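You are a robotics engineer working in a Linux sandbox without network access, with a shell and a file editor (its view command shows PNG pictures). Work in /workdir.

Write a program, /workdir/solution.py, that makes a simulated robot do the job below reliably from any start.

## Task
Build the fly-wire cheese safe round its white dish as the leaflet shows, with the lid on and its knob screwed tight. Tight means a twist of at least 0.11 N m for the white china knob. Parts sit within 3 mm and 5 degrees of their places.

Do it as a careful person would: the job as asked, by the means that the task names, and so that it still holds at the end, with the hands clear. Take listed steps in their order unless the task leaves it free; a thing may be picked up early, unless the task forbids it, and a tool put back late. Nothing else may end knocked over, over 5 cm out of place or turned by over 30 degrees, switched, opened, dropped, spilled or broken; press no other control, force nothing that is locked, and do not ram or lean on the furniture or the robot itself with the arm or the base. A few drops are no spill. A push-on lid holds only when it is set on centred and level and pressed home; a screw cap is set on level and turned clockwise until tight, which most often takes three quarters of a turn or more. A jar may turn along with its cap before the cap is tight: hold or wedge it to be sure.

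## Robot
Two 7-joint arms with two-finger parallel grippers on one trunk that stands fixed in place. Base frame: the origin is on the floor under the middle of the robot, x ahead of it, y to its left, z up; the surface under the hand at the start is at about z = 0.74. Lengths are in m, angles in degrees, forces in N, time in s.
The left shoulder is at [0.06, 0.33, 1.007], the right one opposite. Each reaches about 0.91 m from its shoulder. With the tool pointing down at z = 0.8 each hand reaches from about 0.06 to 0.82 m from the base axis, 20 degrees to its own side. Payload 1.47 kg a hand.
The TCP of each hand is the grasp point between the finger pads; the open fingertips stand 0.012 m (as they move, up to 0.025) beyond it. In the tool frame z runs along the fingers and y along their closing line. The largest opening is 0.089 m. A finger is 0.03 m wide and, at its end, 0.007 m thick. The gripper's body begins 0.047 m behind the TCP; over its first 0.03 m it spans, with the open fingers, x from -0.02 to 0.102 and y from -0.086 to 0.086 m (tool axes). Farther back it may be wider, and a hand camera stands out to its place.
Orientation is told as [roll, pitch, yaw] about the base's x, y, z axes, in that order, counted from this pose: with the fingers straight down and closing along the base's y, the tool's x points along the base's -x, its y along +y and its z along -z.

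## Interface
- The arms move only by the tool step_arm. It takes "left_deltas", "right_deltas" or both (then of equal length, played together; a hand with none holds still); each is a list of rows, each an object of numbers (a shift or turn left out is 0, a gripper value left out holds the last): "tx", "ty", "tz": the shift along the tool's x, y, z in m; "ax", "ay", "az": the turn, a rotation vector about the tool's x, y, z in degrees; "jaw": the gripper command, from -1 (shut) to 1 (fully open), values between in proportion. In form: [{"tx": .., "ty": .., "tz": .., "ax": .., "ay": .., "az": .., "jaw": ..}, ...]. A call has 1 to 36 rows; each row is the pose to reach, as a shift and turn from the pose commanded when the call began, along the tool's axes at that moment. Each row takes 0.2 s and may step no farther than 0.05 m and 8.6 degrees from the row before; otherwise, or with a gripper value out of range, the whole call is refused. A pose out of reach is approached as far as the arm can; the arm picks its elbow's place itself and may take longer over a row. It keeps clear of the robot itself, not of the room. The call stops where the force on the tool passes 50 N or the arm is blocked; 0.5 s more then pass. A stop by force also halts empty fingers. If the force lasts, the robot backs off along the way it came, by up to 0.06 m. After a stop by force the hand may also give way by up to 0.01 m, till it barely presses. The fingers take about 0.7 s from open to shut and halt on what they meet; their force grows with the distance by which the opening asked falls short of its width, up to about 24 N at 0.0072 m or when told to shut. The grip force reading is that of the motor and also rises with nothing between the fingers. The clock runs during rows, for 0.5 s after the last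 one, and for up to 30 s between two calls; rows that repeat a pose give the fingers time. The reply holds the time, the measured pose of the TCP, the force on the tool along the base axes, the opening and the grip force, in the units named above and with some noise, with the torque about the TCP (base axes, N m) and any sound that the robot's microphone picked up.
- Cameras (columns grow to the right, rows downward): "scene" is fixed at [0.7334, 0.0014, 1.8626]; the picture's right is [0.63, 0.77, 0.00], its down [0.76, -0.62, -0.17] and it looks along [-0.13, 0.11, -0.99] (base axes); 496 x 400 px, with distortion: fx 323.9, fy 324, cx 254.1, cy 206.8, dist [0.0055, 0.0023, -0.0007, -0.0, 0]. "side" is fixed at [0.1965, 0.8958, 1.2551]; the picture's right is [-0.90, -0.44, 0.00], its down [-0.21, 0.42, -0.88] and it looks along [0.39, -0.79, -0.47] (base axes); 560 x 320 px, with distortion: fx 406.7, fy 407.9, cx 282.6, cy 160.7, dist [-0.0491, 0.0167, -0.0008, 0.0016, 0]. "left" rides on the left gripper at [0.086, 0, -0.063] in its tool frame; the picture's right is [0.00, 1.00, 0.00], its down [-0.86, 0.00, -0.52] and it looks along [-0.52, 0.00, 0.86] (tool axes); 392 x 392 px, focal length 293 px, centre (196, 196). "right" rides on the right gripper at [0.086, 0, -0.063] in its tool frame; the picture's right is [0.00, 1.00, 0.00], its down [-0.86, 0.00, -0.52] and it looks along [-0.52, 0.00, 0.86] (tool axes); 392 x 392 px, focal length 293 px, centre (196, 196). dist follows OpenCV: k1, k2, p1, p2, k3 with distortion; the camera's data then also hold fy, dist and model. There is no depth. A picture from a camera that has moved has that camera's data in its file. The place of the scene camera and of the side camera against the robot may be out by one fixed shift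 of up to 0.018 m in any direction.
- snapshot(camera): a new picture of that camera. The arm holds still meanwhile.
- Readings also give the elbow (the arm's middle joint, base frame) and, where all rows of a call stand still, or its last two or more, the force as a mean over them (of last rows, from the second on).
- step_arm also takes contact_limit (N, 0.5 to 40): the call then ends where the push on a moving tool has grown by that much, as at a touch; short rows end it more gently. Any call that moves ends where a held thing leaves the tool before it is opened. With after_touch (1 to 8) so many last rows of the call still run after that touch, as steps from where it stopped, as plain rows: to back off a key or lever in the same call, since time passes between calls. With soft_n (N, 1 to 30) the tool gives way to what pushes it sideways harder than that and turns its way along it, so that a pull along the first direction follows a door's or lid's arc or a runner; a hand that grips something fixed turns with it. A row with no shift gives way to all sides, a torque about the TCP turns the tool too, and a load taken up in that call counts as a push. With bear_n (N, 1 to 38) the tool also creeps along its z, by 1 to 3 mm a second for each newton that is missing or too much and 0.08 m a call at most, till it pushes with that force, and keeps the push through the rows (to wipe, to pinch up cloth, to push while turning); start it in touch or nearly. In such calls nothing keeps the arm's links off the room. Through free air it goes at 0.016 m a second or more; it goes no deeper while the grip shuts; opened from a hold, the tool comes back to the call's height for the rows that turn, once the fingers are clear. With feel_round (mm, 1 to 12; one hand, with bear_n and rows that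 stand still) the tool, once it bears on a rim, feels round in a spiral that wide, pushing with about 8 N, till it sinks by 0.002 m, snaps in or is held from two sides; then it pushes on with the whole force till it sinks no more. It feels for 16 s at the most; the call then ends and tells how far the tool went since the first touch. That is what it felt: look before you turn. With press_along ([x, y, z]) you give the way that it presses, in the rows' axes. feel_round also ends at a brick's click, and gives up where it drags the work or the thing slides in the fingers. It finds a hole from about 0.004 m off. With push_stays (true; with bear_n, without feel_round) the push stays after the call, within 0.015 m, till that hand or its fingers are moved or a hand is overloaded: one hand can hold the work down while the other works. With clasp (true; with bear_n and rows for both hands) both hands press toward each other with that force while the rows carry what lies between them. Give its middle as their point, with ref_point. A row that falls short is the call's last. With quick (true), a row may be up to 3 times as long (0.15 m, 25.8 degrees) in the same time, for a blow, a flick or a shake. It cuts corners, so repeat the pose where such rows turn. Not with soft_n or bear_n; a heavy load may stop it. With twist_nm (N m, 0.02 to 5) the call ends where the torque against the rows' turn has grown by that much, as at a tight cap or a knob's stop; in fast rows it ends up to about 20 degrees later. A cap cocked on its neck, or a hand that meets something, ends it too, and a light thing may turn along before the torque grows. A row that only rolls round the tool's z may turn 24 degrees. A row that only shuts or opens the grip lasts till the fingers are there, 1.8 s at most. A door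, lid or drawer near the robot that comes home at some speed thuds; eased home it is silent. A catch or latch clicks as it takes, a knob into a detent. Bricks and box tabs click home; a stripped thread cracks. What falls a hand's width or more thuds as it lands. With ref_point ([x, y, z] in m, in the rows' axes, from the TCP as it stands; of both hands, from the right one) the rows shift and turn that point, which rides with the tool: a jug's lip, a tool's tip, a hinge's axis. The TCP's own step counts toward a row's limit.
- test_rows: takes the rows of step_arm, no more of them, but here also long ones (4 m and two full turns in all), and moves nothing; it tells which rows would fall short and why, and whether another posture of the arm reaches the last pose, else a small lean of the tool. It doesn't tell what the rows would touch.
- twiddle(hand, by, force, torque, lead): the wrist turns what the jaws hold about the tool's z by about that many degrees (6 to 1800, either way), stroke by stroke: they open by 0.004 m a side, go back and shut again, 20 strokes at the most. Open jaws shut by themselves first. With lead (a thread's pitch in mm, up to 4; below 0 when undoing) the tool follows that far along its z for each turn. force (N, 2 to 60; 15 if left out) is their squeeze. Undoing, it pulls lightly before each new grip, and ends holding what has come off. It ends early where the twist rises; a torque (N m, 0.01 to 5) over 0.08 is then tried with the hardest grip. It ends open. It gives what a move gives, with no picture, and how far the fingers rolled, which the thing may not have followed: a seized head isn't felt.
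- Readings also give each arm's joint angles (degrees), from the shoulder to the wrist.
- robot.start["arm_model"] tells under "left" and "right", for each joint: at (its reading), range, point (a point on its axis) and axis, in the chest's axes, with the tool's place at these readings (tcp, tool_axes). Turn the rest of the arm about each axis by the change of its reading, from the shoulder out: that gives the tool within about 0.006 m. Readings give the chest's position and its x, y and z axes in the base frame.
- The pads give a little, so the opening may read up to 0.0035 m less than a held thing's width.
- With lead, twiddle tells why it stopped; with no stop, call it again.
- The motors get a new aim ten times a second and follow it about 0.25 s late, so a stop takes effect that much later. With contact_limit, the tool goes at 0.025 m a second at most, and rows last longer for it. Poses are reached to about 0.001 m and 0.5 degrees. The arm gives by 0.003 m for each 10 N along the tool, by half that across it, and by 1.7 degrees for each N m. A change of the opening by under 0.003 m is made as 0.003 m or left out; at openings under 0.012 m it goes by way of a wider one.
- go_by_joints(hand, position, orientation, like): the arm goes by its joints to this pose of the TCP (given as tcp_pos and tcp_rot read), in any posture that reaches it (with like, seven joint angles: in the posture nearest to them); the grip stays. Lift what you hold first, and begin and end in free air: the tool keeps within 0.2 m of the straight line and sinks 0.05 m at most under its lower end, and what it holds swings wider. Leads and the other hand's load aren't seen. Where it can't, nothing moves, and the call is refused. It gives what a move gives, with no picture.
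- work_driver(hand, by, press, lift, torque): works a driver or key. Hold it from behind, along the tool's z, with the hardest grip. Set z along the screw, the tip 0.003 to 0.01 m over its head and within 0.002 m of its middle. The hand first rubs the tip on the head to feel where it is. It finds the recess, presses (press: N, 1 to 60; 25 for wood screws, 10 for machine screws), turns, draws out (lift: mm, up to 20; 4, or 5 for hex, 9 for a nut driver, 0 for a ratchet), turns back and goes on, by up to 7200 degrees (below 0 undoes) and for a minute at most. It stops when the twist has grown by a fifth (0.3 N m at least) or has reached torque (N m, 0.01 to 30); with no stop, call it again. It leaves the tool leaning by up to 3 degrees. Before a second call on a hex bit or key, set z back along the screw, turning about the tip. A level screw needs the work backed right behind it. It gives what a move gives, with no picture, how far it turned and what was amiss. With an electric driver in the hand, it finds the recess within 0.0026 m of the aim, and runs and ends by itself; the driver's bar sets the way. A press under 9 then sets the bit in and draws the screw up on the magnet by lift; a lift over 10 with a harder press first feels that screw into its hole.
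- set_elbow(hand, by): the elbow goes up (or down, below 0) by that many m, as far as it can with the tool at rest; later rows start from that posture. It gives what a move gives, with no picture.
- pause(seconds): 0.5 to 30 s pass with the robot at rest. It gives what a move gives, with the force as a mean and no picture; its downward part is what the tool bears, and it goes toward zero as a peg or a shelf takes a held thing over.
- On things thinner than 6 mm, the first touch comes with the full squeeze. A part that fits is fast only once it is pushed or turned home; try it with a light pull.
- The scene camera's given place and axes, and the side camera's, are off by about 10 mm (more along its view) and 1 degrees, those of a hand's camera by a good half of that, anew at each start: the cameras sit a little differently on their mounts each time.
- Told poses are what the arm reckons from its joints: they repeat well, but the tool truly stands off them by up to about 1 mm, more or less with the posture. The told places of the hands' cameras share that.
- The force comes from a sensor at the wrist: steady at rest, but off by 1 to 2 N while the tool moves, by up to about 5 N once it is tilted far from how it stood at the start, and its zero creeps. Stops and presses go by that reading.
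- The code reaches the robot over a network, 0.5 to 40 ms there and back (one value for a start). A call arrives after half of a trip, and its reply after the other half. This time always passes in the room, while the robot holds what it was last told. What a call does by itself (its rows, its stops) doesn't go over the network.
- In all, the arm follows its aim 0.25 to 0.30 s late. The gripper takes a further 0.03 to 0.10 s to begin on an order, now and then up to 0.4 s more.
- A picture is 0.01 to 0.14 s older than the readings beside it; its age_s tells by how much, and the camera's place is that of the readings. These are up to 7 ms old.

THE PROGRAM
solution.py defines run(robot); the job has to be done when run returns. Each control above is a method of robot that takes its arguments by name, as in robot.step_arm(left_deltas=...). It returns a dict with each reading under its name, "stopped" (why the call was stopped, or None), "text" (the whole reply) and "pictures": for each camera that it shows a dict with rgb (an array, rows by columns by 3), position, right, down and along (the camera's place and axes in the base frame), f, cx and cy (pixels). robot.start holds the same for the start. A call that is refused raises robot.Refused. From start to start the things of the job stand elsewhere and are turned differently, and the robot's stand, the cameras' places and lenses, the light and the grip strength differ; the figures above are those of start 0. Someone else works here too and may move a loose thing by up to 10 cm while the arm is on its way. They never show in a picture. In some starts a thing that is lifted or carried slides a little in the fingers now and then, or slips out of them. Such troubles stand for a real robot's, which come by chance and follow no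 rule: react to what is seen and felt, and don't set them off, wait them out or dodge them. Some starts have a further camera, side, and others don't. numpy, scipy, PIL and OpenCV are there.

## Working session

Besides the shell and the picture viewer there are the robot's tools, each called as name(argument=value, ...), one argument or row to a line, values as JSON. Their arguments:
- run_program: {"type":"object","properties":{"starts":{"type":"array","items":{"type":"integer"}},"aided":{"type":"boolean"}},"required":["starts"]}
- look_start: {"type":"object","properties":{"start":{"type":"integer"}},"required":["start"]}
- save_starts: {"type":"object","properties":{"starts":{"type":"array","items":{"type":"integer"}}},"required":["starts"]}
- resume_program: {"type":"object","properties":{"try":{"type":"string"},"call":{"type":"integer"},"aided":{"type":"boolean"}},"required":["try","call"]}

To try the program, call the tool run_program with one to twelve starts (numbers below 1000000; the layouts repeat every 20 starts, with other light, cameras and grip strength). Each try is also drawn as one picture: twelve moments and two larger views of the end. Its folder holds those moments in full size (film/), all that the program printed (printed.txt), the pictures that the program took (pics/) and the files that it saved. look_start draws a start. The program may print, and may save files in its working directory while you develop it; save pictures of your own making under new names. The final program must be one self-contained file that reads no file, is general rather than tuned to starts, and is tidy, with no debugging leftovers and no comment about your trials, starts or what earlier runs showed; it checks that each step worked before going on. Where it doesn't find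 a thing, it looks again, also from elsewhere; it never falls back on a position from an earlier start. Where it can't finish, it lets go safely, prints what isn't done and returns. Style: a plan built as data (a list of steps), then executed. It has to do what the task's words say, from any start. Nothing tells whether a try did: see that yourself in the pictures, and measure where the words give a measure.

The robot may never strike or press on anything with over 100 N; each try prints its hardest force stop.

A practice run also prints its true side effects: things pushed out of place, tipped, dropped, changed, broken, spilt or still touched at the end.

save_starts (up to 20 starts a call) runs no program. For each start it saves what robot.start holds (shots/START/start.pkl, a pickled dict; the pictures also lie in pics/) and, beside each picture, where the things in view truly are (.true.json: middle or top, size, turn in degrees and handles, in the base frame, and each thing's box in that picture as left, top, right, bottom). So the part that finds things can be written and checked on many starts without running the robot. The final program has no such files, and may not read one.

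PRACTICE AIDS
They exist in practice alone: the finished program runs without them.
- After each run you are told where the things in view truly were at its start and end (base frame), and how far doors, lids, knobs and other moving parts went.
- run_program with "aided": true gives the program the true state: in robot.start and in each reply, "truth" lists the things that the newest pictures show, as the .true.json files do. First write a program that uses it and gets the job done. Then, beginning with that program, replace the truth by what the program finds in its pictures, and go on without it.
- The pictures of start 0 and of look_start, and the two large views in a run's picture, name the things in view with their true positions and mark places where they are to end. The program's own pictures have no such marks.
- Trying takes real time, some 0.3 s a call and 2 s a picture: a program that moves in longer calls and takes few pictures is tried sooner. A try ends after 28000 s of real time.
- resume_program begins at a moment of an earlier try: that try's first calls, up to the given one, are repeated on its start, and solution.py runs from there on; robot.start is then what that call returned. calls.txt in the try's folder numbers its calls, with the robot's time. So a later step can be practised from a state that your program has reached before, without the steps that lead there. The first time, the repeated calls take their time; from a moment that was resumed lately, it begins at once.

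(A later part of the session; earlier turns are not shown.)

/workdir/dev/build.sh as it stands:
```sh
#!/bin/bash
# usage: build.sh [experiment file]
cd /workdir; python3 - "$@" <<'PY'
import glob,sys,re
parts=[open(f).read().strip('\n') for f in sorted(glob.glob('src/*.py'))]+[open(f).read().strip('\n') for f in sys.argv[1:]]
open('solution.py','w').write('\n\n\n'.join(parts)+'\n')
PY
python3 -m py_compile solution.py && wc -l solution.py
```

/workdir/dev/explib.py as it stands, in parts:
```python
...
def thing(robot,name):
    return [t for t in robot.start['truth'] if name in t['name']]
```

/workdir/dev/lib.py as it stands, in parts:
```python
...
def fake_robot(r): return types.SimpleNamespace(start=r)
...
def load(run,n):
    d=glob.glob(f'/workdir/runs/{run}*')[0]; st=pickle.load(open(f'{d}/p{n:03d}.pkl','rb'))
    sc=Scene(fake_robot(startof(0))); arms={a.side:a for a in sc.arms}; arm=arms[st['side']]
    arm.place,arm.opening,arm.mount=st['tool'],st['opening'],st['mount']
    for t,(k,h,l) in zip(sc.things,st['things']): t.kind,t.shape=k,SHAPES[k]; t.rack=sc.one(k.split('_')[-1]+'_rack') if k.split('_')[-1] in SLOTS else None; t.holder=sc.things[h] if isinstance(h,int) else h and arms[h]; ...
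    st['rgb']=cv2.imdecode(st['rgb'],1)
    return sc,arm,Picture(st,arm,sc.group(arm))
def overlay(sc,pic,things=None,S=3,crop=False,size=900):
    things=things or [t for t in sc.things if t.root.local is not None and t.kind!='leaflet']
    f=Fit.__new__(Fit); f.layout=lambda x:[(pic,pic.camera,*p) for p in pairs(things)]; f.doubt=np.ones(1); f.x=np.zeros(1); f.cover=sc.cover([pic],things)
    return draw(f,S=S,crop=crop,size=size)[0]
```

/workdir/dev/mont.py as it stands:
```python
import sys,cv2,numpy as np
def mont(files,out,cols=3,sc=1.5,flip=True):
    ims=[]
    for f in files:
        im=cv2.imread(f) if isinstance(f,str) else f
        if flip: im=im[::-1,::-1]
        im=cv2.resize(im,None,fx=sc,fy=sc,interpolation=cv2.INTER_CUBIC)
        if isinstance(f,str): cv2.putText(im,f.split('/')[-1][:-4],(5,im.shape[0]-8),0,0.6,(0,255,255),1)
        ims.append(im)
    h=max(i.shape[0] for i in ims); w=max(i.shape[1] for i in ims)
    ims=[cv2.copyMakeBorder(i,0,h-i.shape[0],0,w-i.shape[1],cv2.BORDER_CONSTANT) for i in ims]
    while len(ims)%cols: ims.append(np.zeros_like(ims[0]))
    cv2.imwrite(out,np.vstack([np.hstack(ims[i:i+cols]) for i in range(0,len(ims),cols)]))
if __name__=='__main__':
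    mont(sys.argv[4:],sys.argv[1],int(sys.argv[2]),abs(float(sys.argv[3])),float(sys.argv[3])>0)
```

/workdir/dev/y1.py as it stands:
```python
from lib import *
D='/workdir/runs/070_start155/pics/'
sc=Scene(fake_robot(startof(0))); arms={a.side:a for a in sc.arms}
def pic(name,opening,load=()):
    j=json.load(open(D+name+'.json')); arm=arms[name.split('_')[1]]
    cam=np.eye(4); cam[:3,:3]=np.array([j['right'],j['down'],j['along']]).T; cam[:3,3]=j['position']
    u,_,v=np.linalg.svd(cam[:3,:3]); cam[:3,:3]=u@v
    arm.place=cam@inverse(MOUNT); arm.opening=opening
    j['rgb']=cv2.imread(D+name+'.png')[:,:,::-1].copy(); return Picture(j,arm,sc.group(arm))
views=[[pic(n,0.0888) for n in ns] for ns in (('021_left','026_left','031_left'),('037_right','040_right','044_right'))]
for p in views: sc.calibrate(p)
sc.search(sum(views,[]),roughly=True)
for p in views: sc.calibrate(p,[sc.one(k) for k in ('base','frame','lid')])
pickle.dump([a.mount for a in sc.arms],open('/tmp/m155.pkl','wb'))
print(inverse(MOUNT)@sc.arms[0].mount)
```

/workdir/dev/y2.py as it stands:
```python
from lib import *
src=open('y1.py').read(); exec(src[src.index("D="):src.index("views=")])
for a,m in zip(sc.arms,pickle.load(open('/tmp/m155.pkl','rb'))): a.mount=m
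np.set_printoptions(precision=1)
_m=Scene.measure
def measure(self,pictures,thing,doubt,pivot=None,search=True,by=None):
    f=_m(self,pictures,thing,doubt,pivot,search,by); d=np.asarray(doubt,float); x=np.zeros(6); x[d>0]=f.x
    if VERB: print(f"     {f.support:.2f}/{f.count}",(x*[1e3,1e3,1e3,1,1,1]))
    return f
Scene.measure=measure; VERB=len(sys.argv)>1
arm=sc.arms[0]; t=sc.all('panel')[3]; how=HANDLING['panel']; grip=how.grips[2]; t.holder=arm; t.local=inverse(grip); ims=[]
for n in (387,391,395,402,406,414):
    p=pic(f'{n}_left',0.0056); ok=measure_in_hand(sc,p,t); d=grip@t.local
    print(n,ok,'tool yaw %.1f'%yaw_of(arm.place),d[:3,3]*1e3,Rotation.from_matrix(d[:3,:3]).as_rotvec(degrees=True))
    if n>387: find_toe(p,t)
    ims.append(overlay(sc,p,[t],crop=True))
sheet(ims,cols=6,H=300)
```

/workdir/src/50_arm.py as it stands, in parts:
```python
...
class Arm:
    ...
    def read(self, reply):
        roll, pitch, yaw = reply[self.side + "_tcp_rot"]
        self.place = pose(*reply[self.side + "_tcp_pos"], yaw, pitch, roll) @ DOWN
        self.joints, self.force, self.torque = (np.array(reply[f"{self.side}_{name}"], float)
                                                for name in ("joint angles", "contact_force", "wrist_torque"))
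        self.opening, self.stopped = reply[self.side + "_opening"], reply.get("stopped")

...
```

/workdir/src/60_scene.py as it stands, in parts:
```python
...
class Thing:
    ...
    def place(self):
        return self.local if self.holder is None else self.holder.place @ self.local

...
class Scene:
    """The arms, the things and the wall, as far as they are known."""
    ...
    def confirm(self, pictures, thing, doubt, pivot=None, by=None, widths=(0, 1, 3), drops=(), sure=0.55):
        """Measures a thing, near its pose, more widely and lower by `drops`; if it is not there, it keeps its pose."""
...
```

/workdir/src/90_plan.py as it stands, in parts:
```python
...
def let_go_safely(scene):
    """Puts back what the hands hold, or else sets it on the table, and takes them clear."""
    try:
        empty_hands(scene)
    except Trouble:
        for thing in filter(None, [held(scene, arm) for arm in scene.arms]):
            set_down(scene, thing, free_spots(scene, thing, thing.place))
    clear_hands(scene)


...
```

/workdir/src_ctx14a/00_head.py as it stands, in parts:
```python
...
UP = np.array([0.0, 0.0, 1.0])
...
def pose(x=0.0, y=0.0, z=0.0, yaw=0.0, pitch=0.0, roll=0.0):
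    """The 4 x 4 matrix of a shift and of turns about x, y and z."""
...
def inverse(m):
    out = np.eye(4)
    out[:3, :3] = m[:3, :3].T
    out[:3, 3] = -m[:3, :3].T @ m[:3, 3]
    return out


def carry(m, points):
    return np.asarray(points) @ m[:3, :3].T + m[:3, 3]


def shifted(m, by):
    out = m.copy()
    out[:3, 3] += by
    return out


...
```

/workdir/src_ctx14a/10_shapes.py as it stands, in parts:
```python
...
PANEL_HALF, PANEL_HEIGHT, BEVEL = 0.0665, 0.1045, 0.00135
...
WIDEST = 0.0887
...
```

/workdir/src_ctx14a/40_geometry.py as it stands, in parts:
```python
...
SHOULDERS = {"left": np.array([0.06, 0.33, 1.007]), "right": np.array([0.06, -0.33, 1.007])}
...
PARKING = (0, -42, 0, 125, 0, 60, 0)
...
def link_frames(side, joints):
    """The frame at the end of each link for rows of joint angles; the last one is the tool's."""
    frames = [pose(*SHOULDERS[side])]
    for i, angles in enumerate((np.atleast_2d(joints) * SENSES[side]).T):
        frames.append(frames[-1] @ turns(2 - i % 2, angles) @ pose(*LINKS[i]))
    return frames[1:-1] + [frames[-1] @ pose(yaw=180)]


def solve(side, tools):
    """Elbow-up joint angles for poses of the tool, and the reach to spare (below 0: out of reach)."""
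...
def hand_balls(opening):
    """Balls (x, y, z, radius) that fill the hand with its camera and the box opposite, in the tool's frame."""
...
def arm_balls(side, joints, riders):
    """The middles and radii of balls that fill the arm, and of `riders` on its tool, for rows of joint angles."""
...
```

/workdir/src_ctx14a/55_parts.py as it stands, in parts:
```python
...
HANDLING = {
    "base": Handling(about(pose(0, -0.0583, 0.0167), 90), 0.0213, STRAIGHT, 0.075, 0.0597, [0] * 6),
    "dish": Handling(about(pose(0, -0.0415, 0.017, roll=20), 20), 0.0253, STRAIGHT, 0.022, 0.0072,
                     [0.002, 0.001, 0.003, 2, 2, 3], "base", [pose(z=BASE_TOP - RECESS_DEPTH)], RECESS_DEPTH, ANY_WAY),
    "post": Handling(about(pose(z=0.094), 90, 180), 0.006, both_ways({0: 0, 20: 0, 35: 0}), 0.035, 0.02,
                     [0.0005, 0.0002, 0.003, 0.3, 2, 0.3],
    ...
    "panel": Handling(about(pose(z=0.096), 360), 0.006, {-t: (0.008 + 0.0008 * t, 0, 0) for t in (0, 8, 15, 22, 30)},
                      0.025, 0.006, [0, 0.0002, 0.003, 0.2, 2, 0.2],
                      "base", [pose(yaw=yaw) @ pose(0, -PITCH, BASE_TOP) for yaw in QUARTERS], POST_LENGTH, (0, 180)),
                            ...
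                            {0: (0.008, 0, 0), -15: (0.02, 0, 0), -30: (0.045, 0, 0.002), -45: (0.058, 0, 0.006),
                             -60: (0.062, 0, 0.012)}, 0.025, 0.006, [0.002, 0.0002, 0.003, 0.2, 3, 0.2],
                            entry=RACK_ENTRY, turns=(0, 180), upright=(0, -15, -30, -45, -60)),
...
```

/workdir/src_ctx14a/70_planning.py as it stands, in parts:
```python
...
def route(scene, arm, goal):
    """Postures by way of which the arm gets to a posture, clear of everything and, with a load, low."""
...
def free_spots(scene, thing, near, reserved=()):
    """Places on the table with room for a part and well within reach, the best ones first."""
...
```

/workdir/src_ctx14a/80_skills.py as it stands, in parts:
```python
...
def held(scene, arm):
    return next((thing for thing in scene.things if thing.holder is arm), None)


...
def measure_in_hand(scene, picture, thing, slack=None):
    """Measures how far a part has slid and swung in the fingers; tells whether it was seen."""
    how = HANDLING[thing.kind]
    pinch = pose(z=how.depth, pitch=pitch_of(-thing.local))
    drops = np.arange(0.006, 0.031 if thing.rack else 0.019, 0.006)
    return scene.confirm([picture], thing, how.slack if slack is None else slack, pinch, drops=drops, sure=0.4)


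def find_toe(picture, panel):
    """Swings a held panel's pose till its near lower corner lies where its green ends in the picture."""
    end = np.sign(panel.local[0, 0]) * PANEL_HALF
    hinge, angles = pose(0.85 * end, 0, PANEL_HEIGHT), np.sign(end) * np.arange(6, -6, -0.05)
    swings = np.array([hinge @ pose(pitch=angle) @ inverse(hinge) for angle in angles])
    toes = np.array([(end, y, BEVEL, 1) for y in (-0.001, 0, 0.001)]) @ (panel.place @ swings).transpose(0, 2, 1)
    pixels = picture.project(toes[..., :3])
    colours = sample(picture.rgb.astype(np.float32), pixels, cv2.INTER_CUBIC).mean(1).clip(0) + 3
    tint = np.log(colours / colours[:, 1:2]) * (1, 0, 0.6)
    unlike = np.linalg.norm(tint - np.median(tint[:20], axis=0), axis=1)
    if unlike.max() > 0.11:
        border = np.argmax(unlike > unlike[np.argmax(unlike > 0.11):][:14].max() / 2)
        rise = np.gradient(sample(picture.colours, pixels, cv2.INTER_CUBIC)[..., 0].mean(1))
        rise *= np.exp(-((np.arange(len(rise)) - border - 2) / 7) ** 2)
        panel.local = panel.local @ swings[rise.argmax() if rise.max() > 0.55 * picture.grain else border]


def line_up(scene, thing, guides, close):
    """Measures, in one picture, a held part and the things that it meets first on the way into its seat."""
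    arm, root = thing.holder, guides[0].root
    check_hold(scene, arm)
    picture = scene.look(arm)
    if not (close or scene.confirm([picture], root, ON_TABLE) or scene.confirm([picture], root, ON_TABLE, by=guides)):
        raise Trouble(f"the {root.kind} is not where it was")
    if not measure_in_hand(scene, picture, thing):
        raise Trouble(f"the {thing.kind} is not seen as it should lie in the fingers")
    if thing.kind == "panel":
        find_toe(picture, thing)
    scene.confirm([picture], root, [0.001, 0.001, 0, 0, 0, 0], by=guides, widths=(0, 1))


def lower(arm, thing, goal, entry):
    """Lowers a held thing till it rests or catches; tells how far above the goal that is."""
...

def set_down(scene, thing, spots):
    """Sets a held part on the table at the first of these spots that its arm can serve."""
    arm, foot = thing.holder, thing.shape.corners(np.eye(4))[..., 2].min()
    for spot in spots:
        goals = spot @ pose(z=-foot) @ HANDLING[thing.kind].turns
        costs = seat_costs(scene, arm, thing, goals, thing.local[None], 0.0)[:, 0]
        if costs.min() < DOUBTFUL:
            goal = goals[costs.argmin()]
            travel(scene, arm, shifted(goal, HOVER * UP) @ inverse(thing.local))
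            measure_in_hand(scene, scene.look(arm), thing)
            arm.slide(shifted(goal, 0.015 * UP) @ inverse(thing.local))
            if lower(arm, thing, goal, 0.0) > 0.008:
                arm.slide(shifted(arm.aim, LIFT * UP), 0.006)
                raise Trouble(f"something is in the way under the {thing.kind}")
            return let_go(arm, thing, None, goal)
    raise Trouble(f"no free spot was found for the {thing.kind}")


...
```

```bash
cd /workdir/dev && cat > y3.py <<'E'
from lib import *
import os
np.set_printoptions(precision=1)
def seqs(runs):
    out=[]
    for d in runs:
        cur=None
        for f in sorted(glob.glob(d+'/p[0-9]*.pkl')):
            st=pickle.load(open(f,'rb')); n=int(f[-7:-4])
            h=[i for i,(k,hh,l) in enumerate(st['things']) if k=='panel' and hh==st['side']]
            if h and st['tool'][2,3]<1.1:
                if cur is None or cur[1]!=h[0]: cur=(os.path.basename(d),h[0],[]); out.append(cur)
                cur[2].append(n)
            else: cur=None
    return out
def one(c):
    run,i,ns=c; res=[]; local=None
    for n in ns[:3]:
        sc,arm,p=load(run,n); t=sc.things[i]
        if local is None: nominal=local=t.local
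        t.local=local; ok=measure_in_hand(sc,p,t); d=inverse(nominal)@t.local@pose(z=0.096)
        r=Rotation.from_matrix(d[:3,:3]).as_rotvec(degrees=True); pitch=r[1]
        if n!=ns[0]: find_toe(p,t)
        local=t.local; d=inverse(nominal)@t.local; r=Rotation.from_matrix(d[:3,:3]).as_rotvec(degrees=True)
        ends=carry(d,[(PANEL_HALF,0,0),(-PANEL_HALF,0,0)])*1e3
        res.append([ok,pitch,r[1],r[2],ends[0,1],ends[1,1],d[0,3]*1e3,d[2,3]*1e3])
    return c,np.array(res,float)
if __name__=='__main__':
    from multiprocessing import Pool
    cv2.setNumThreads(1)
    runs=[d for d in sorted(glob.glob('/workdir/runs/0[4-7]*')) if os.path.exists(d+'/p001.pkl') and int(os.path.basename(d)[:3]) in (40,43,44,45,46,48,49,50,52,54,59,60,62,65,66,72)]
    C=[c for c in seqs(runs) if len(c[2])>=3]; print(len(C))
    for name,code in eval(sys.argv[1]).items():
        exec(code)
        with Pool(2) as pool: R=pool.map(one,C,1)
        A=np.array([r for _,r in R]); pickle.dump(R,open(f'/tmp/y3_{name}.pkl','wb'))
        print(name,'ok',A[...,0].mean(),'|pitch|>2.5:',(abs(A[...,1])>2.5).sum(0),'after toe',(abs(A[:,-1,2])>1.5).sum(),'yaw rms/max',A[:,-1,3].std().round(2),abs(A[:,-1,3]).max().round(2),'ends rms',A[:,-1,4:6].std(0),'max',abs(A[:,-1,4:6]).max(0))
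        for c,r in R:
            if abs(r[:,1]).max()>2.5 or abs(r[-1,4:6]).max()>1.2: print('   ',c[0],c[2][0],'pitch',r[:,1],'last',r[-1,2:])
E
timeout 570 python3 y3.py "dict(old='',new='HANDLING[\"panel\"].slack[3]=0')"
```

```text
62
old ok 1.0 |pitch|>2.5: [3 1 3] after toe 3 yaw rms/max 0.19 0.52 ends rms [0.3 0.3] max [1.1 0.7]
    040_start116 45 pitch [7.2 0.9 5.6] last [ 2.5  0.3  0.1 -0.6 -3.   1.4]
    046_start110 51 pitch [ 3.4 -0.2  2.4] last [-0.1  0.3  0.1 -0.6  0.4  0.2]
    060_start117 32 pitch [0.4 0.5 6.1] last [  5.7   0.1  -0.1  -0.3 -10.6  -5.1]
    065_start143 44 pitch [0.2 4.1 2.2] last [ 1.  -0.4 -0.4  0.5 -1.  -3.8]
    065_start143 49 pitch [2.5 0.  0.8] last [-0.  -0.2 -0.2  0.3  0.1  0.6]
    072_start153 47 pitch [0.1 0.1 2.8] last [ 0.3  0.4  0.4 -0.5 -0.4 -0.3]
new ok 1.0 |pitch|>2.5: [1 1 2] after toe 3 yaw rms/max 0.01 0.06 ends rms [0.2 0.2] max [0.5 0.6]
    040_start116 45 pitch [7.2 3.4 5.6] last [ 2.5  0.1 -0.5 -0.6 -3.   1.4]
    060_start117 32 pitch [0.4 0.5 6.6] last [  6.2  -0.   -0.2  -0.2 -10.9  -5.5]
```

```bash
cd /workdir/dev && grep -E "measure_in_hand panel True p3[2-6]|lower" ../runs/060_start117/log.txt | sed -n 1,14p | cut -c1-150; grep -E "measure_in_hand panel True p4[5-8] " ../runs/040_start116/log.txt | cut -c1-150; cat > y4.py <<'E'
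from lib import *
np.set_printoptions(precision=1)
HANDLING['panel'].slack[3]=0
_m=Scene.measure
def measure(self,pictures,thing,doubt,pivot=None,search=True,by=None):
    f=_m(self,pictures,thing,doubt,pivot,search,by); d=np.asarray(doubt,float); x=np.zeros(6); x[d>0]=f.x
    print(f"{f.support:.2f}/{f.count}",(x*[1e3,1e3,1e3,1,1,1])[[2,4]],end=' ')
    return f
Scene.measure=measure; ims=[]
for run,ns in (('060_start117',(32,33,34)),('040_start116',(45,46,47))):
    local=None
    for n in ns:
        sc,arm,p=load(run,n); t=held(sc,arm)
        if local is None: nominal=local=t.local
        t.local=nominal; a=overlay(sc,p,[t],S=4,size=1600)[:1300,560:1040]
        t.local=local; measure_in_hand(sc,p,t); print()
        b=overlay(sc,p,[t],S=4,size=1600)[:1300,560:1040]
        if n!=ns[0]: find_toe(p,t)
        local=t.local; ims.append(np.hstack([a[:,100:380],b[:,100:380]]))
cv2.imwrite('../pics/a.png',cv2.resize(np.hstack([ims[i] for i in (2,3,5)]),None,fx=.85,fy=.85,interpolation=cv2.INTER_AREA))
E
python3 y4.py
```

```text
1080   measure_in_hand panel True p32 [  27.5    0.   117.1   -0.  -134.8    0. ]
1087   measure_in_hand panel True p33 [  27.7    0.1  117.    -0.  -134.7    0.1]
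1091   measure_in_hand panel True p34 [  27.7    0.1  117.    -0.  -134.6    0.1]
1096   lower above 0.8 err [-0.5  0.2  0.8  0.1 -0.1 -0.2] F [-2.9  0.5  0.7]
1112   measure_in_hand panel True p36 [   5.    -0.1  102.4    0.4 -165.4    0.2]
1132   lower above 1.6 err [ 0.6  1.   1.6  0.2 -0.3 -0.1] F [-1.5  0.2  0.8]
328   measure_in_hand panel True p45 [  26.3   -1.   106.    -0.  -150.8   -0.9]
333   measure_in_hand panel True p46 [  14.     0.2  105.9   -0.2 -157.1   -0.2]
338   measure_in_hand panel True p47 [  21.4   -0.3  102.9   -0.5 -152.4   -0.5]
342   measure_in_hand panel True p48 [  21.5   -0.6  107.7   -0.2 -153.2   -0.7]
0.69/101 [-2.   1.4] 0.89/101 [-2.1  0.4] 0.89/101 [-2.1  0.4] 0.58/104 [-5.5 -1.5] 0.44/122 [ 3.5 -5.6] 0.41/105 [-1.7  1.3] 0.47/78 [-4.5  1.4] 0.42/98 [-4.6 -0.5] 
0.87/101 [-0.1  0.1] 0.86/101 [ 1.  -0.7] 0.89/98 [-0.1  0.1] 0.87/101 [-5.  -0.7] 0.75/79 [8.9 2.3] 0.74/77 [3.  2.7] 0.77/77 [-3.   3.1] 0.78/77 [-8.9  3.3] 
0.84/99 [-0.  0.] 0.84/101 [ 1.1 -0.8] 0.90/101 [1.7 6.1] 0.84/101 [-4.9 -0.8] 0.71/72 [8.9 1.8] 0.72/73 [2.9 2.2] 0.72/73 [-3.1  2.3] 0.73/73 [-9.   2.5] 
0.50/165 [-0.1 -0.1] 0.64/155 [0.5 0.8] 0.76/141 [3.5 7.2] 0.61/144 [-7.   1.3] 0.48/145 [-5.6  5.2] 0.46/151 [3.3 0.9] 0.37/154 [-1.6  5. ] 0.38/129 [-4.5  1.7] 
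0.47/141 [-0.2 -0.3] 0.60/144 [-0.9 -3.8] 0.63/154 [-2.7 -6.2] 0.58/144 [-6.1 -2.8] 0.30/170 [-3.  -1.5] 0.35/129 [ 1.1 -0.3] 0.33/130 [3.3 0.7] 0.33/132 [-0.7 -0.7] 
0.54/161 [-0.3  0.2] 0.55/161 [-0.3  0.2] 0.74/128 [-2.   4.9] 0.71/112 [-5.2  4.4] 0.41/132 [-7.3  2.6] 0.41/121 [2.1 4. ] 0.40/122 [0.2 2.8] 0.42/122 [-4.2  1.8] 
```

View /workdir/pics/a.png

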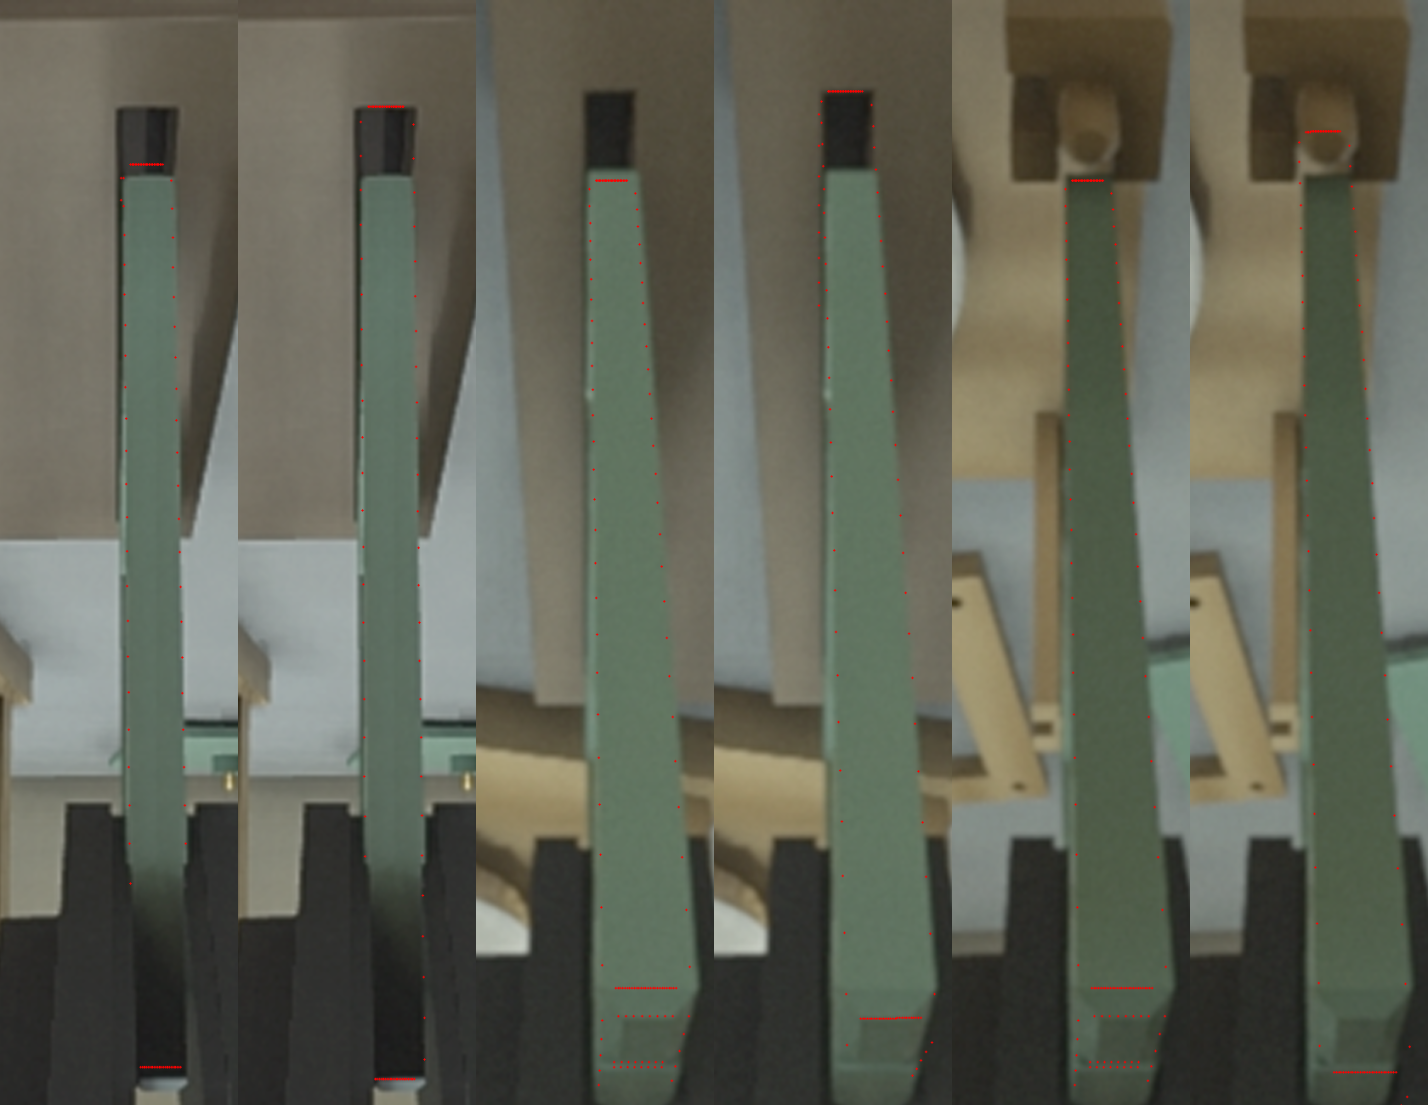

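```bash
cd /workdir && python3 - <<'E'
def sub(p,a,b):
    s=open(p).read(); assert s.count(a)==1,(p,a,s.count(a)); open(p,'w').write(s.replace(a,b))
sub('src/55_parts.py',"0.025, 0.006, [0, 0.0002, 0.003, 0.2, 2, 0.2],","0.025, 0.006, [0, 0.0002, 0.003, 0, 0.5, 0.2],")
sub('src/55_parts.py',"[0.002, 0.0002, 0.003, 0.2, 3, 0.2]","[0.002, 0.0002, 0.003, 0, 1, 0.2]")
sub('src/80_skills.py','''    return scene.confirm([picture], thing, how.slack if slack is None else slack, pinch, drops=drops, sure=0.4)
''','''    seen = scene.confirm([picture], thing, how.slack if slack is None else slack, pinch, drops=drops, sure=0.4)
    if thing.kind == "panel":
        find_toe(picture, thing)
    return seen
''')
sub('src/80_skills.py','''    if thing.kind == "panel":
        find_toe(picture, thing)
    scene.confirm([picture], root, [0.001''','''    scene.confirm([picture], root, [0.001''')
sub('src/80_skills.py',"np.arange(6, -6, -0.05)","np.arange(8, -6, -0.05)")
E
cd dev && cat > y5.py <<'E'
from y3 import *
def run_seq(c,dp=0,dz=0):
    run,i,ns=c; local=None; res=[]
    for n in ns[:3]:
        sc,arm,p=load(run,n); t=sc.things[i]
        if local is None:
            nominal=t.local; pin=pose(z=0.096); local=nominal@pin@pose(z=dz,pitch=dp)@inverse(pin)
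        t.local=local; ok=measure_in_hand(sc,p,t)
        if OLD and n!=ns[0]: find_toe(p,t)
        local=t.local; d=inverse(nominal)@t.local; r=Rotation.from_matrix(d[:3,:3]).as_rotvec(degrees=True)
        ends=carry(d,[(PANEL_HALF,0,0),(-PANEL_HALF,0,0)])*1e3
        res.append([ok,r[1],d[0,3]*1e3,d[2,3]*1e3,ends[0,1],ends[1,1]])
    return np.array(res,float)
OLD=len(sys.argv)>1
if OLD:
    for f in ('55_parts','80_skills'): exec(open(f'/workdir/src_ctx14a/{f}.py').read())
def one(c): return [run_seq(c,*v) for v in V]
V=[(0,0),(4,0),(-4,0),(0,0.012)]
if __name__=='__main__':
    from multiprocessing import Pool
    cv2.setNumThreads(1)
    C=[c for c,_ in pickle.load(open('/tmp/y3_new.pkl','rb'))]
    with Pool(2) as pool: A=np.array(pool.map(one,C,1))
    pickle.dump((C,A),open(f'/tmp/y5_{OLD}.pkl','wb'))
    print('ok',A[...,0].mean((0,2)).round(2).tolist(),'nominal start: pitch,x,z,ends rms',A[:,0,-1,1:].std(0),'max',abs(A[:,0,-1,1:]).max(0))
    for k in range(1,len(V)):
        e=A[:,k,-1,1:]-A[:,0,-1,1:]; print(V[k],'median',np.median(abs(e),0),'x>1mm',(abs(e[:,1])>1).sum(),'z>3',(abs(e[:,2])>3).sum())
    for c,a in zip(C,A):
        if abs(a[0,:,1]).max()>1.5 or abs(a[0,-1,3])>3: print('  ',c[0],c[2][0],a[0,:,1],a[0,-1,2:])
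E
timeout 575 python3 y5.py
```

```text
ok [1.0, 1.0, 1.0, 1.0] nominal start: pitch,x,z,ends rms [0.5 0.8 1.2 0.2 0.2] max [2.  3.4 3.7 0.5 0.5]
(4, 0) median [0.1 0.1 0.4 0.  0. ] x>1mm 1 z>3 0
(-4, 0) median [0.1 0.  0.2 0.  0. ] x>1mm 2 z>3 0
(0, 0.012) median [0.  0.  0.1 0.  0. ] x>1mm 1 z>3 1
   040_start116 45 [1.2 0.6 2. ] [-3.4  2.8 -0.2 -0.2]
   049_start115 58 [0.5 0.  0. ] [-0.   3.3 -0.5 -0.5]
   052_start128 44 [0.4 1.5 1.5] [-2.5 -3.3 -0.1 -0.1]
   065_start144 37 [ 0.4 -0.  -0.1] [ 0.1 -3.7 -0.1 -0.1]
```

```bash
cd /workdir/dev && sed -i 's/^    if n>387: find_toe(p,t)$//' y2.py && python3 y2.py; timeout 550 python3 y5.py old; python3 - <<'E'
import pickle,numpy as np
np.set_printoptions(precision=1,suppress=True,linewidth=170)
C,A=pickle.load(open('/tmp/y5_False.pkl','rb')); _,B=pickle.load(open('/tmp/y5_True.pkl','rb'))
e=A[:,0,-1,1:]-B[:,0,-1,1:]; print(np.median(abs(e),0))
for c,a,b,x in zip(C,A,B,e):
    if abs(x[1])>0.8: print(c[0],c[2][0],'new',a[0,-1,1:4],'old',b[0,-1,1:4])
E
```

```text
387 True tool yaw 118.6 [-0.5  0.3  0.3] [0.2 0.3 0. ]
391 True tool yaw 102.2 [0.4 0.1 0.8] [ 0.2 -0.3  0. ]
395 True tool yaw 102.3 [0.5 0.1 0.9] [ 0.2 -0.3  0. ]
402 True tool yaw 101.7 [0.5 0.  0.9] [ 0.1 -0.4  0. ]
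406 True tool yaw 101.9 [0.5 0.1 0.9] [ 0.1 -0.3  0. ]
414 True tool yaw 101.9 [ 0.8 -0.   1. ] [ 0.1 -0.5  0. ]
ok [1.0, 1.0, 1.0, 1.0] nominal start: pitch,x,z,ends rms [0.9 1.5 1.3 0.3 0.3] max [ 5.7 10.6  5.1  1.1  0.7]
(4, 0) median [0.  0.  0.1 0.  0. ] x>1mm 0 z>3 0
(-4, 0) median [0.1 0.  0.2 0.  0. ] x>1mm 0 z>3 0
(0, 0.012) median [0.  0.  0.1 0.  0. ] x>1mm 0 z>3 0
   040_start116 45 [7.2 0.9 2.5] [-3.   1.4  0.1 -0.6]
   046_start110 51 [ 3.4 -0.2 -0.1] [ 0.4  0.2  0.1 -0.6]
   046_start110 56 [ 2.2 -0.1 -0.1] [ 0.3  0.1  0.1 -0.3]
   052_start128 44 [0.2 1.5 1.5] [-2.5 -3.4  0.1 -0. ]
   060_start117 32 [0.4 0.5 5.7] [-10.6  -5.1  -0.1  -0.3]
   065_start143 44 [0.2 1.1 1. ] [-1.  -3.8 -0.4  0.5]
   065_start143 49 [ 2.5  0.  -0. ] [ 0.1  0.6 -0.2  0.3]
   065_start144 37 [ 0.1  0.  -0.1] [ 0.1 -3.8 -0.3 -0.1]
   065_start152 52 [ 1.6 -0.  -0. ] [ 0.1  0.1 -0.1  0. ]
[0.  0.  0.1 0.2 0. ]
060_start117 32 new [ 0.9 -1.6  1.3] old [  5.7 -10.6  -5.1]
```

```bash
cd /workdir && python3 - <<'E'
def sub(p,a,b):
    s=open(p).read(); assert s.count(a)==1,(p,a,s.count(a)); open(p,'w').write(s.replace(a,b))
sub('src/80_skills.py','''def set_down(scene, thing, spots):
    """Sets a held part on the table at the first of these spots that its arm can serve."""''','''def set_down(scene, thing, spots, leeway=0.008):
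    """Sets a held part down at the first of these spots that its arm can serve; it may rest `leeway` too high."""''')
sub('src/80_skills.py',"if lower(arm, thing, goal, 0.0) > 0.008:","if lower(arm, thing, goal, 0.0) > leeway:")
sub('src/90_plan.py',"set_down(scene, thing, free_spots(scene, thing, thing.place))","set_down(scene, thing, free_spots(scene, thing, thing.place), leeway=np.inf)")
E
cd dev && cat > w4.py <<'E'
from lib import *
for n in range(20):
    st=pickle.load(open(f'/workdir/shots/{n}/start.pkl','rb')); sc=Scene(fake_robot(st)); o=[]
    for arm in sc.arms:
        g=np.r_[solve(arm.side, arm.place)[0][0, :6], arm.joints[6]]
        way=[arm.joints,*route(sc,arm,g)]; J=np.concatenate([np.linspace(a,b,20) for a,b in zip(way,way[1:])]); T=link_frames(arm.side,J)[-1][:,:3,3]
        m,r=arm_balls(arm.side,J,hand_balls(WIDEST)); s=np.sign(SHOULDERS[arm.side][1]); e=(s*m[...,1]+r).max(1)
        o.append(f"{arm.side[0]} vias {len(way)-2} dq {abs(g-arm.joints).max():.0f} z {T[0,2]:.3f}/{T[:,2].min():.3f} off {np.linalg.norm(T-T[0],axis=1).max():.3f} out {e[0]:.3f}/{e.max():.3f}")
    print(n,*o,sep=' | ')
E
python3 w4.py
```

```text
0 | l vias 0 dq 76 z 0.991/0.991 off 0.048 out 0.592/0.592 | r vias 0 dq 1 z 0.983/0.983 off 0.001 out 0.436/0.437
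1 | l vias 0 dq 26 z 1.030/1.030 off 0.003 out 0.483/0.483 | r vias 0 dq 8 z 1.060/1.060 off 0.000 out 0.471/0.471
2 | l vias 0 dq 17 z 1.056/1.056 off 0.001 out 0.482/0.482 | r vias 0 dq 59 z 0.996/0.996 off 0.019 out 0.531/0.531
3 | l vias 0 dq 66 z 1.062/1.062 off 0.033 out 0.605/0.605 | r vias 0 dq 0 z 1.017/1.017 off 0.000 out 0.439/0.439
4 | l vias 0 dq 26 z 1.068/1.068 off 0.003 out 0.510/0.510 | r vias 0 dq 100 z 1.027/0.940 off 0.089 out 0.577/0.577
5 | l vias 0 dq 67 z 1.071/1.071 off 0.035 out 0.623/0.623 | r vias 0 dq 0 z 1.007/1.007 off 0.000 out 0.433/0.433
6 | l vias 0 dq 35 z 1.090/1.090 off 0.007 out 0.532/0.532 | r vias 0 dq 28 z 1.085/1.085 off 0.004 out 0.530/0.530
7 | l vias 0 dq 9 z 1.029/1.029 off 0.001 out 0.693/0.694 | r vias 0 dq 59 z 1.021/1.021 off 0.022 out 0.547/0.547
8 | l vias 0 dq 30 z 1.092/1.092 off 0.005 out 0.549/0.549 | r vias 0 dq 27 z 1.019/1.018 off 0.002 out 0.467/0.467
9 | l vias 0 dq 15 z 1.011/1.011 off 0.001 out 0.472/0.472 | r vias 0 dq 61 z 1.045/1.045 off 0.023 out 0.544/0.544
10 | l vias 0 dq 88 z 0.996/0.996 off 0.070 out 0.575/0.575 | r vias 0 dq 61 z 1.069/1.069 off 0.021 out 0.532/0.532
11 | l vias 0 dq 90 z 1.033/1.033 off 0.092 out 0.673/0.673 | r vias 0 dq 10 z 1.018/1.018 off 0.001 out 0.412/0.412
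12 | l vias 0 dq 18 z 1.040/1.040 off 0.002 out 0.494/0.494 | r vias 0 dq 60 z 1.057/1.057 off 0.027 out 0.598/0.598
13 | l vias 0 dq 100 z 0.987/0.872 off 0.123 out 0.600/0.600 | r vias 0 dq 74 z 0.986/0.949 off 0.038 out 0.516/0.516
14 | l vias 0 dq 57 z 1.063/1.063 off 0.018 out 0.433/0.449 | r vias 0 dq 5 z 1.019/1.019 off 0.001 out 0.420/0.420
15 | l vias 0 dq 61 z 1.088/1.088 off 0.027 out 0.627/0.627 | r vias 0 dq 5 z 1.012/1.012 off 0.001 out 0.418/0.418
16 | l vias 0 dq 62 z 1.026/1.026 off 0.028 out 0.583/0.583 | r vias 0 dq 8 z 1.067/1.067 off 0.001 out 0.479/0.479
17 | l vias 0 dq 17 z 1.063/1.063 off 0.001 out 0.485/0.485 | r vias 0 dq 84 z 1.001/0.928 off 0.077 out 0.583/0.583
18 | l vias 0 dq 88 z 1.011/1.011 off 0.087 out 0.643/0.643 | r vias 0 dq 53 z 0.981/0.965 off 0.017 out 0.475/0.475
19 | l vias 0 dq 10 z 1.060/1.060 off 0.000 out 0.528/0.528 | r vias 0 dq 14 z 1.044/1.043 off 0.001 out 0.416/0.416
```

```bash
cd /workdir && cat > dev/expQ.py <<'E'
def run(robot):
    scene = Scene(robot)
    for arm in scene.arms:
        print(arm.side, arm.joints, arm.place[:3, 3] * 1e3)
        for i in range(2):
            try: r = robot.set_elbow(hand=arm.side, by=0.15)
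            except robot.Refused as e: print('REFUSED', e); continue
            arm.read(r); print('  ', r['time'], arm.joints, arm.place[:3, 3] * 1e3, r[arm.side + '_elbow'], r['stopped'], '|', r['text'][-110:].replace('\n', ' '))
E
dev/build.sh dev/dbg.py dev/expQ.py
```

```text
1971 solution.py
```

run_program(
  starts=[13,155],
)

```text
start 13: the program ran to its end; ended at 4 s after 4 calls; force stops 0; side effects: none; picture: runs/075_start13/film.png
truly, at the start (base frame, m): oak safe base middle [0.686, -0.046, 0.751], turned -92.0 degrees; grooved corner post middle [0.525, 0.228, 0.811], turned -101.0 degrees; fly-wire panel middle [0.709, 0.173, 0.798], turned -70.0 degrees; grooved corner post middle [0.515, 0.175, 0.811], turned -11.0 degrees; fly-wire panel middle [0.752, 0.189, 0.798], turned -70.0 degrees; grooved corner post middle [0.504, 0.122, 0.811], turned -101.0 degrees; fly-wire panel middle [0.796, 0.205, 0.798], turned -70.0 degrees; grooved corner post middle [0.493, 0.069, 0.811], turned 169.0 degrees; fly-wire panel middle [0.839, 0.221, 0.798], turned -70.0 degrees; white cheese dish middle [0.62, 0.388, 0.754], turned 1.0 degrees; square top frame middle [0.535, -0.315, 0.747], turned 6.0 degrees; green safe lid middle [0.748, -0.27, 0.759], turned -7.0 degrees; white china knob middle [0.74, -0.487, 0.754], turned -64.0 degrees; post rack middle [0.509, 0.148, 0.751], turned -101.0 degrees; panel rack middle [0.774, 0.197, 0.75], turned -70.0 degrees
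truly, at the end (base frame, m): oak safe base middle [0.686, -0.046, 0.751], turned -92.0 degrees; grooved corner post middle [0.525, 0.228, 0.811], turned -101.0 degrees; fly-wire panel middle [0.709, 0.173, 0.798], turned -70.0 degrees; grooved corner post middle [0.515, 0.175, 0.811], turned -11.0 degrees; fly-wire panel middle [0.752, 0.189, 0.798], turned -70.0 degrees; grooved corner post middle [0.504, 0.122, 0.811], turned -101.0 degrees; fly-wire panel middle [0.796, 0.205, 0.798], turned -70.0 degrees; grooved corner post middle [0.493, 0.069, 0.811], turned 169.0 degrees; fly-wire panel middle [0.839, 0.221, 0.798], turned -70.0 degrees; white cheese dish middle [0.62, 0.388, 0.754], turned 1.0 degrees; square top frame middle [0.535, -0.315, 0.747], turned 6.0 degrees; green safe lid middle [0.748, -0.27, 0.759], turned -7.0 degrees; white china knob middle [0.74, -0.487, 0.754], turned -64.0 degrees; post rack middle [0.509, 0.148, 0.751], turned -101.0 degrees; panel rack middle [0.774, 0.197, 0.75], turned -70.0 degrees
left [ -60.3   45.2   99.5  109.   -44.9   83.2 -130.2] [519.5 192.6 986.7]
   1.4 [ -63.6    9.2   84.   112.1  -10.    67.4 -155.7] [519.3 193.5 986.5] [0.13, 0.3541, 1.2951] None | 61] chest position: [-0.0001, -0.0001, 1.0071] chest axes: [[1.0, 0.0, 0.0], [0.0, 1.0, 0.0], [0.0, 0.0, 1.0]]
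   2.2 [ -63.6    9.3   84.2  112.1  -10.1   67.4 -155.6] [519.3 193.1 986.5] [0.13, 0.3541, 1.2951] None | 61] chest position: [-0.0001, -0.0001, 1.0071] chest axes: [[1.0, 0.0, 0.0], [0.0, 1.0, 0.0], [0.0, 0.0, 1.0]]
right [ -55.    20.6   74.4  104.5  -21.    70.9 -154.5] [ 562.1 -238.9  986.1]
   3.1 [ -51.    16.8   68.4  104.7  -16.5   69.7 -157.7] [ 562.2 -238.9  986.2] [0.163, -0.3789, 1.2821] None | w 1 chest position: [-0.0001, -0.0001, 1.0071] chest axes: [[1.0, 0.0, 0.0], [0.0, 1.0, 0.0], [0.0, 0.0, 1.0]]
   4.1 [ -41.    11.9   55.7  105.1  -10.5   68.5 -162. ] [ 562.1 -238.8  986.1] [0.1561, -0.3559, 1.2881] None | w 1 chest position: [-0.0001, -0.0001, 1.0071] chest axes: [[1.0, 0.0, 0.0], [0.0, 1.0, 0.0], [0.0, 0.0, 1.0]]

start 155: the program ran to its end; ended at 4 s after 4 calls; force stops 0; side effects: none; picture: runs/075_start155/film.png
truly, at the start (base frame, m): oak safe base middle [0.727, 0.053, 0.751], turned 104.0 degrees; grooved corner post middle [0.568, 0.339, 0.811], turned -92.0 degrees; fly-wire panel middle [0.679, 0.267, 0.798], turned -82.0 degrees; grooved corner post middle [0.566, 0.285, 0.811], turned -2.0 degrees; fly-wire panel middle [0.725, 0.273, 0.798], turned -82.0 degrees; grooved corner post middle [0.564, 0.231, 0.811], turned -92.0 degrees; fly-wire panel middle [0.77, 0.279, 0.798], turned -82.0 degrees; grooved corner post middle [0.563, 0.177, 0.811], turned 178.0 degrees; fly-wire panel middle [0.816, 0.286, 0.798], turned -82.0 degrees; white cheese dish middle [0.76, 0.461, 0.754], turned 58.0 degrees; square top frame middle [0.547, -0.204, 0.747], turned -3.0 degrees; green safe lid middle [0.738, -0.21, 0.759], turned -6.0 degrees; white china knob middle [0.603, -0.384, 0.754], turned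 -172.0 degrees; post rack middle [0.565, 0.258, 0.751], turned -92.0 degrees; panel rack middle [0.747, 0.276, 0.75], turned -82.0 degrees
truly, at the end (base frame, m): oak safe base middle [0.727, 0.053, 0.751], turned 104.0 degrees; grooved corner post middle [0.568, 0.339, 0.811], turned -92.0 degrees; fly-wire panel middle [0.679, 0.267, 0.798], turned -82.0 degrees; grooved corner post middle [0.566, 0.285, 0.811], turned -2.0 degrees; fly-wire panel middle [0.725, 0.273, 0.798], turned -82.0 degrees; grooved corner post middle [0.564, 0.231, 0.811], turned -92.0 degrees; fly-wire panel middle [0.77, 0.279, 0.798], turned -82.0 degrees; grooved corner post middle [0.563, 0.177, 0.811], turned 178.0 degrees; fly-wire panel middle [0.816, 0.286, 0.798], turned -82.0 degrees; white cheese dish middle [0.76, 0.461, 0.754], turned 58.0 degrees; square top frame middle [0.547, -0.204, 0.747], turned -3.0 degrees; green safe lid middle [0.738, -0.21, 0.759], turned -6.0 degrees; white china knob middle [0.603, -0.384, 0.754], turned -172.0 degrees; post rack middle [0.565, 0.258, 0.751], turned -92.0 degrees; panel rack middle [0.747, 0.276, 0.75], turned -82.0 degrees
left [  64.5  -22.4  -47.6  120.5  -16.9   75.6 -156.6] [ 460.9  269.1 1031.7]
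   1.0 [  54.6  -19.1  -39.9  120.7  -12.6   74.5 -160.3] [ 460.9  269.  1031.7] [0.0539, 0.3969, 1.2972] None | .3019] chest position: [-0.0, -0.0001, 1.0071] chest axes: [[1.0, 0.0, 0.0], [0.0, 1.0, 0.0], [0.0, 0.0, 1.0]]
   2.2 [  31.7  -15.2  -20.4  121.    -5.5   73.3 -166.5] [ 460.9  269.  1031.6] [0.0449, 0.3609, 1.3032] None | .3019] chest position: [-0.0, -0.0001, 1.0071] chest axes: [[1.0, 0.0, 0.0], [0.0, 1.0, 0.0], [0.0, 0.0, 1.0]]
right [  64.7  -12.6  -35.7  122.3   -7.8   68.2 -147.4] [ 439.6 -143.8  999.5]
   3.0 [  64.7  -12.5  -35.7  122.2   -7.8   68.2 -147.4] [ 439.6 -143.8  999.5] [0.0779, -0.3628, 1.3019] None |  row 1 chest position: [-0.0, -0.0001, 1.0071] chest axes: [[1.0, 0.0, 0.0], [0.0, 1.0, 0.0], [0.0, 0.0, 1.0]]
   3.8 [  64.7  -12.5  -35.7  122.2   -7.8   68.2 -147.4] [ 439.6 -143.8  999.4] [0.0779, -0.3628, 1.3019] None |  row 1 chest position: [-0.0, -0.0001, 1.0071] chest axes: [[1.0, 0.0, 0.0], [0.0, 1.0, 0.0], [0.0, 0.0, 1.0]]
```

```bash
cd /workdir/dev && cat > w4.py <<'E'
from lib import *
Q=[(s,np.array(pickle.load(open(f'/workdir/shots/{n}/start.pkl','rb'))[s+'_joint angles'])) for n in range(20) for s in ('left','right')]+[('right',np.array([64.7,-12.6,-35.7,122.3,-7.8,68.2,-147.4]))]
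def stats(side,way):
    J=np.concatenate([np.linspace(a,b,20) for a,b in zip(way,way[1:])]); T=link_frames(side,J)[-1][:,:3,3]
    m,r=arm_balls(side,J,hand_balls(WIDEST)); s=np.sign(SHOULDERS[side][1]); e=(s*m[...,1]+r).max(1)
    return T[:,2].min(),T[0,2]-T[:,2].min(),e.max()-max(e[0],0.45)
for h in (None,0,0.08,0.12,0.16,0.2):
    R=[]
    for side,q in Q:
        if h is None: R.append(stats(side,[q,PARKING])); continue
        t=link_frames(side,q)[-1][0]; g=solve(side,shifted(t,h*UP))[0][0]; g[6]=q[6]; R.append(stats(side,[q,g,PARKING]))
    R=np.array(R); print(h,'min z %.3f sink %.3f more out %.3f'%(R[:,0].min(),R[:,1].max(),R[1::2,2].max()),'155: %.3f'%R[-1,2], np.sort(R[1::2,2])[-6:])
E
python3 w4.py
```

```text
None min z 0.920 sink 0.066 more out 0.031 155: 0.030 [0.0178 0.0187 0.0187 0.019  0.0201 0.031 ]
0 min z 0.871 sink 0.115 more out 0.018 155: 0.000 [0.0178 0.0178 0.0179 0.0179 0.0181 0.0183]
0.08 min z 0.901 sink 0.085 more out 0.018 155: 0.000 [0.0177 0.0178 0.0179 0.0183 0.0183 0.0185]
0.12 min z 0.914 sink 0.072 more out 0.018 155: 0.000 [0.017  0.0172 0.0174 0.0176 0.0177 0.0182]
0.16 min z 0.927 sink 0.060 more out 0.018 155: 0.000 [0.016  0.0161 0.0163 0.0165 0.0168 0.0175]
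0.2 min z 0.939 sink 0.048 more out 0.016 155: 0.000 [0.0144 0.0147 0.015  0.0151 0.0155 0.0163]
```

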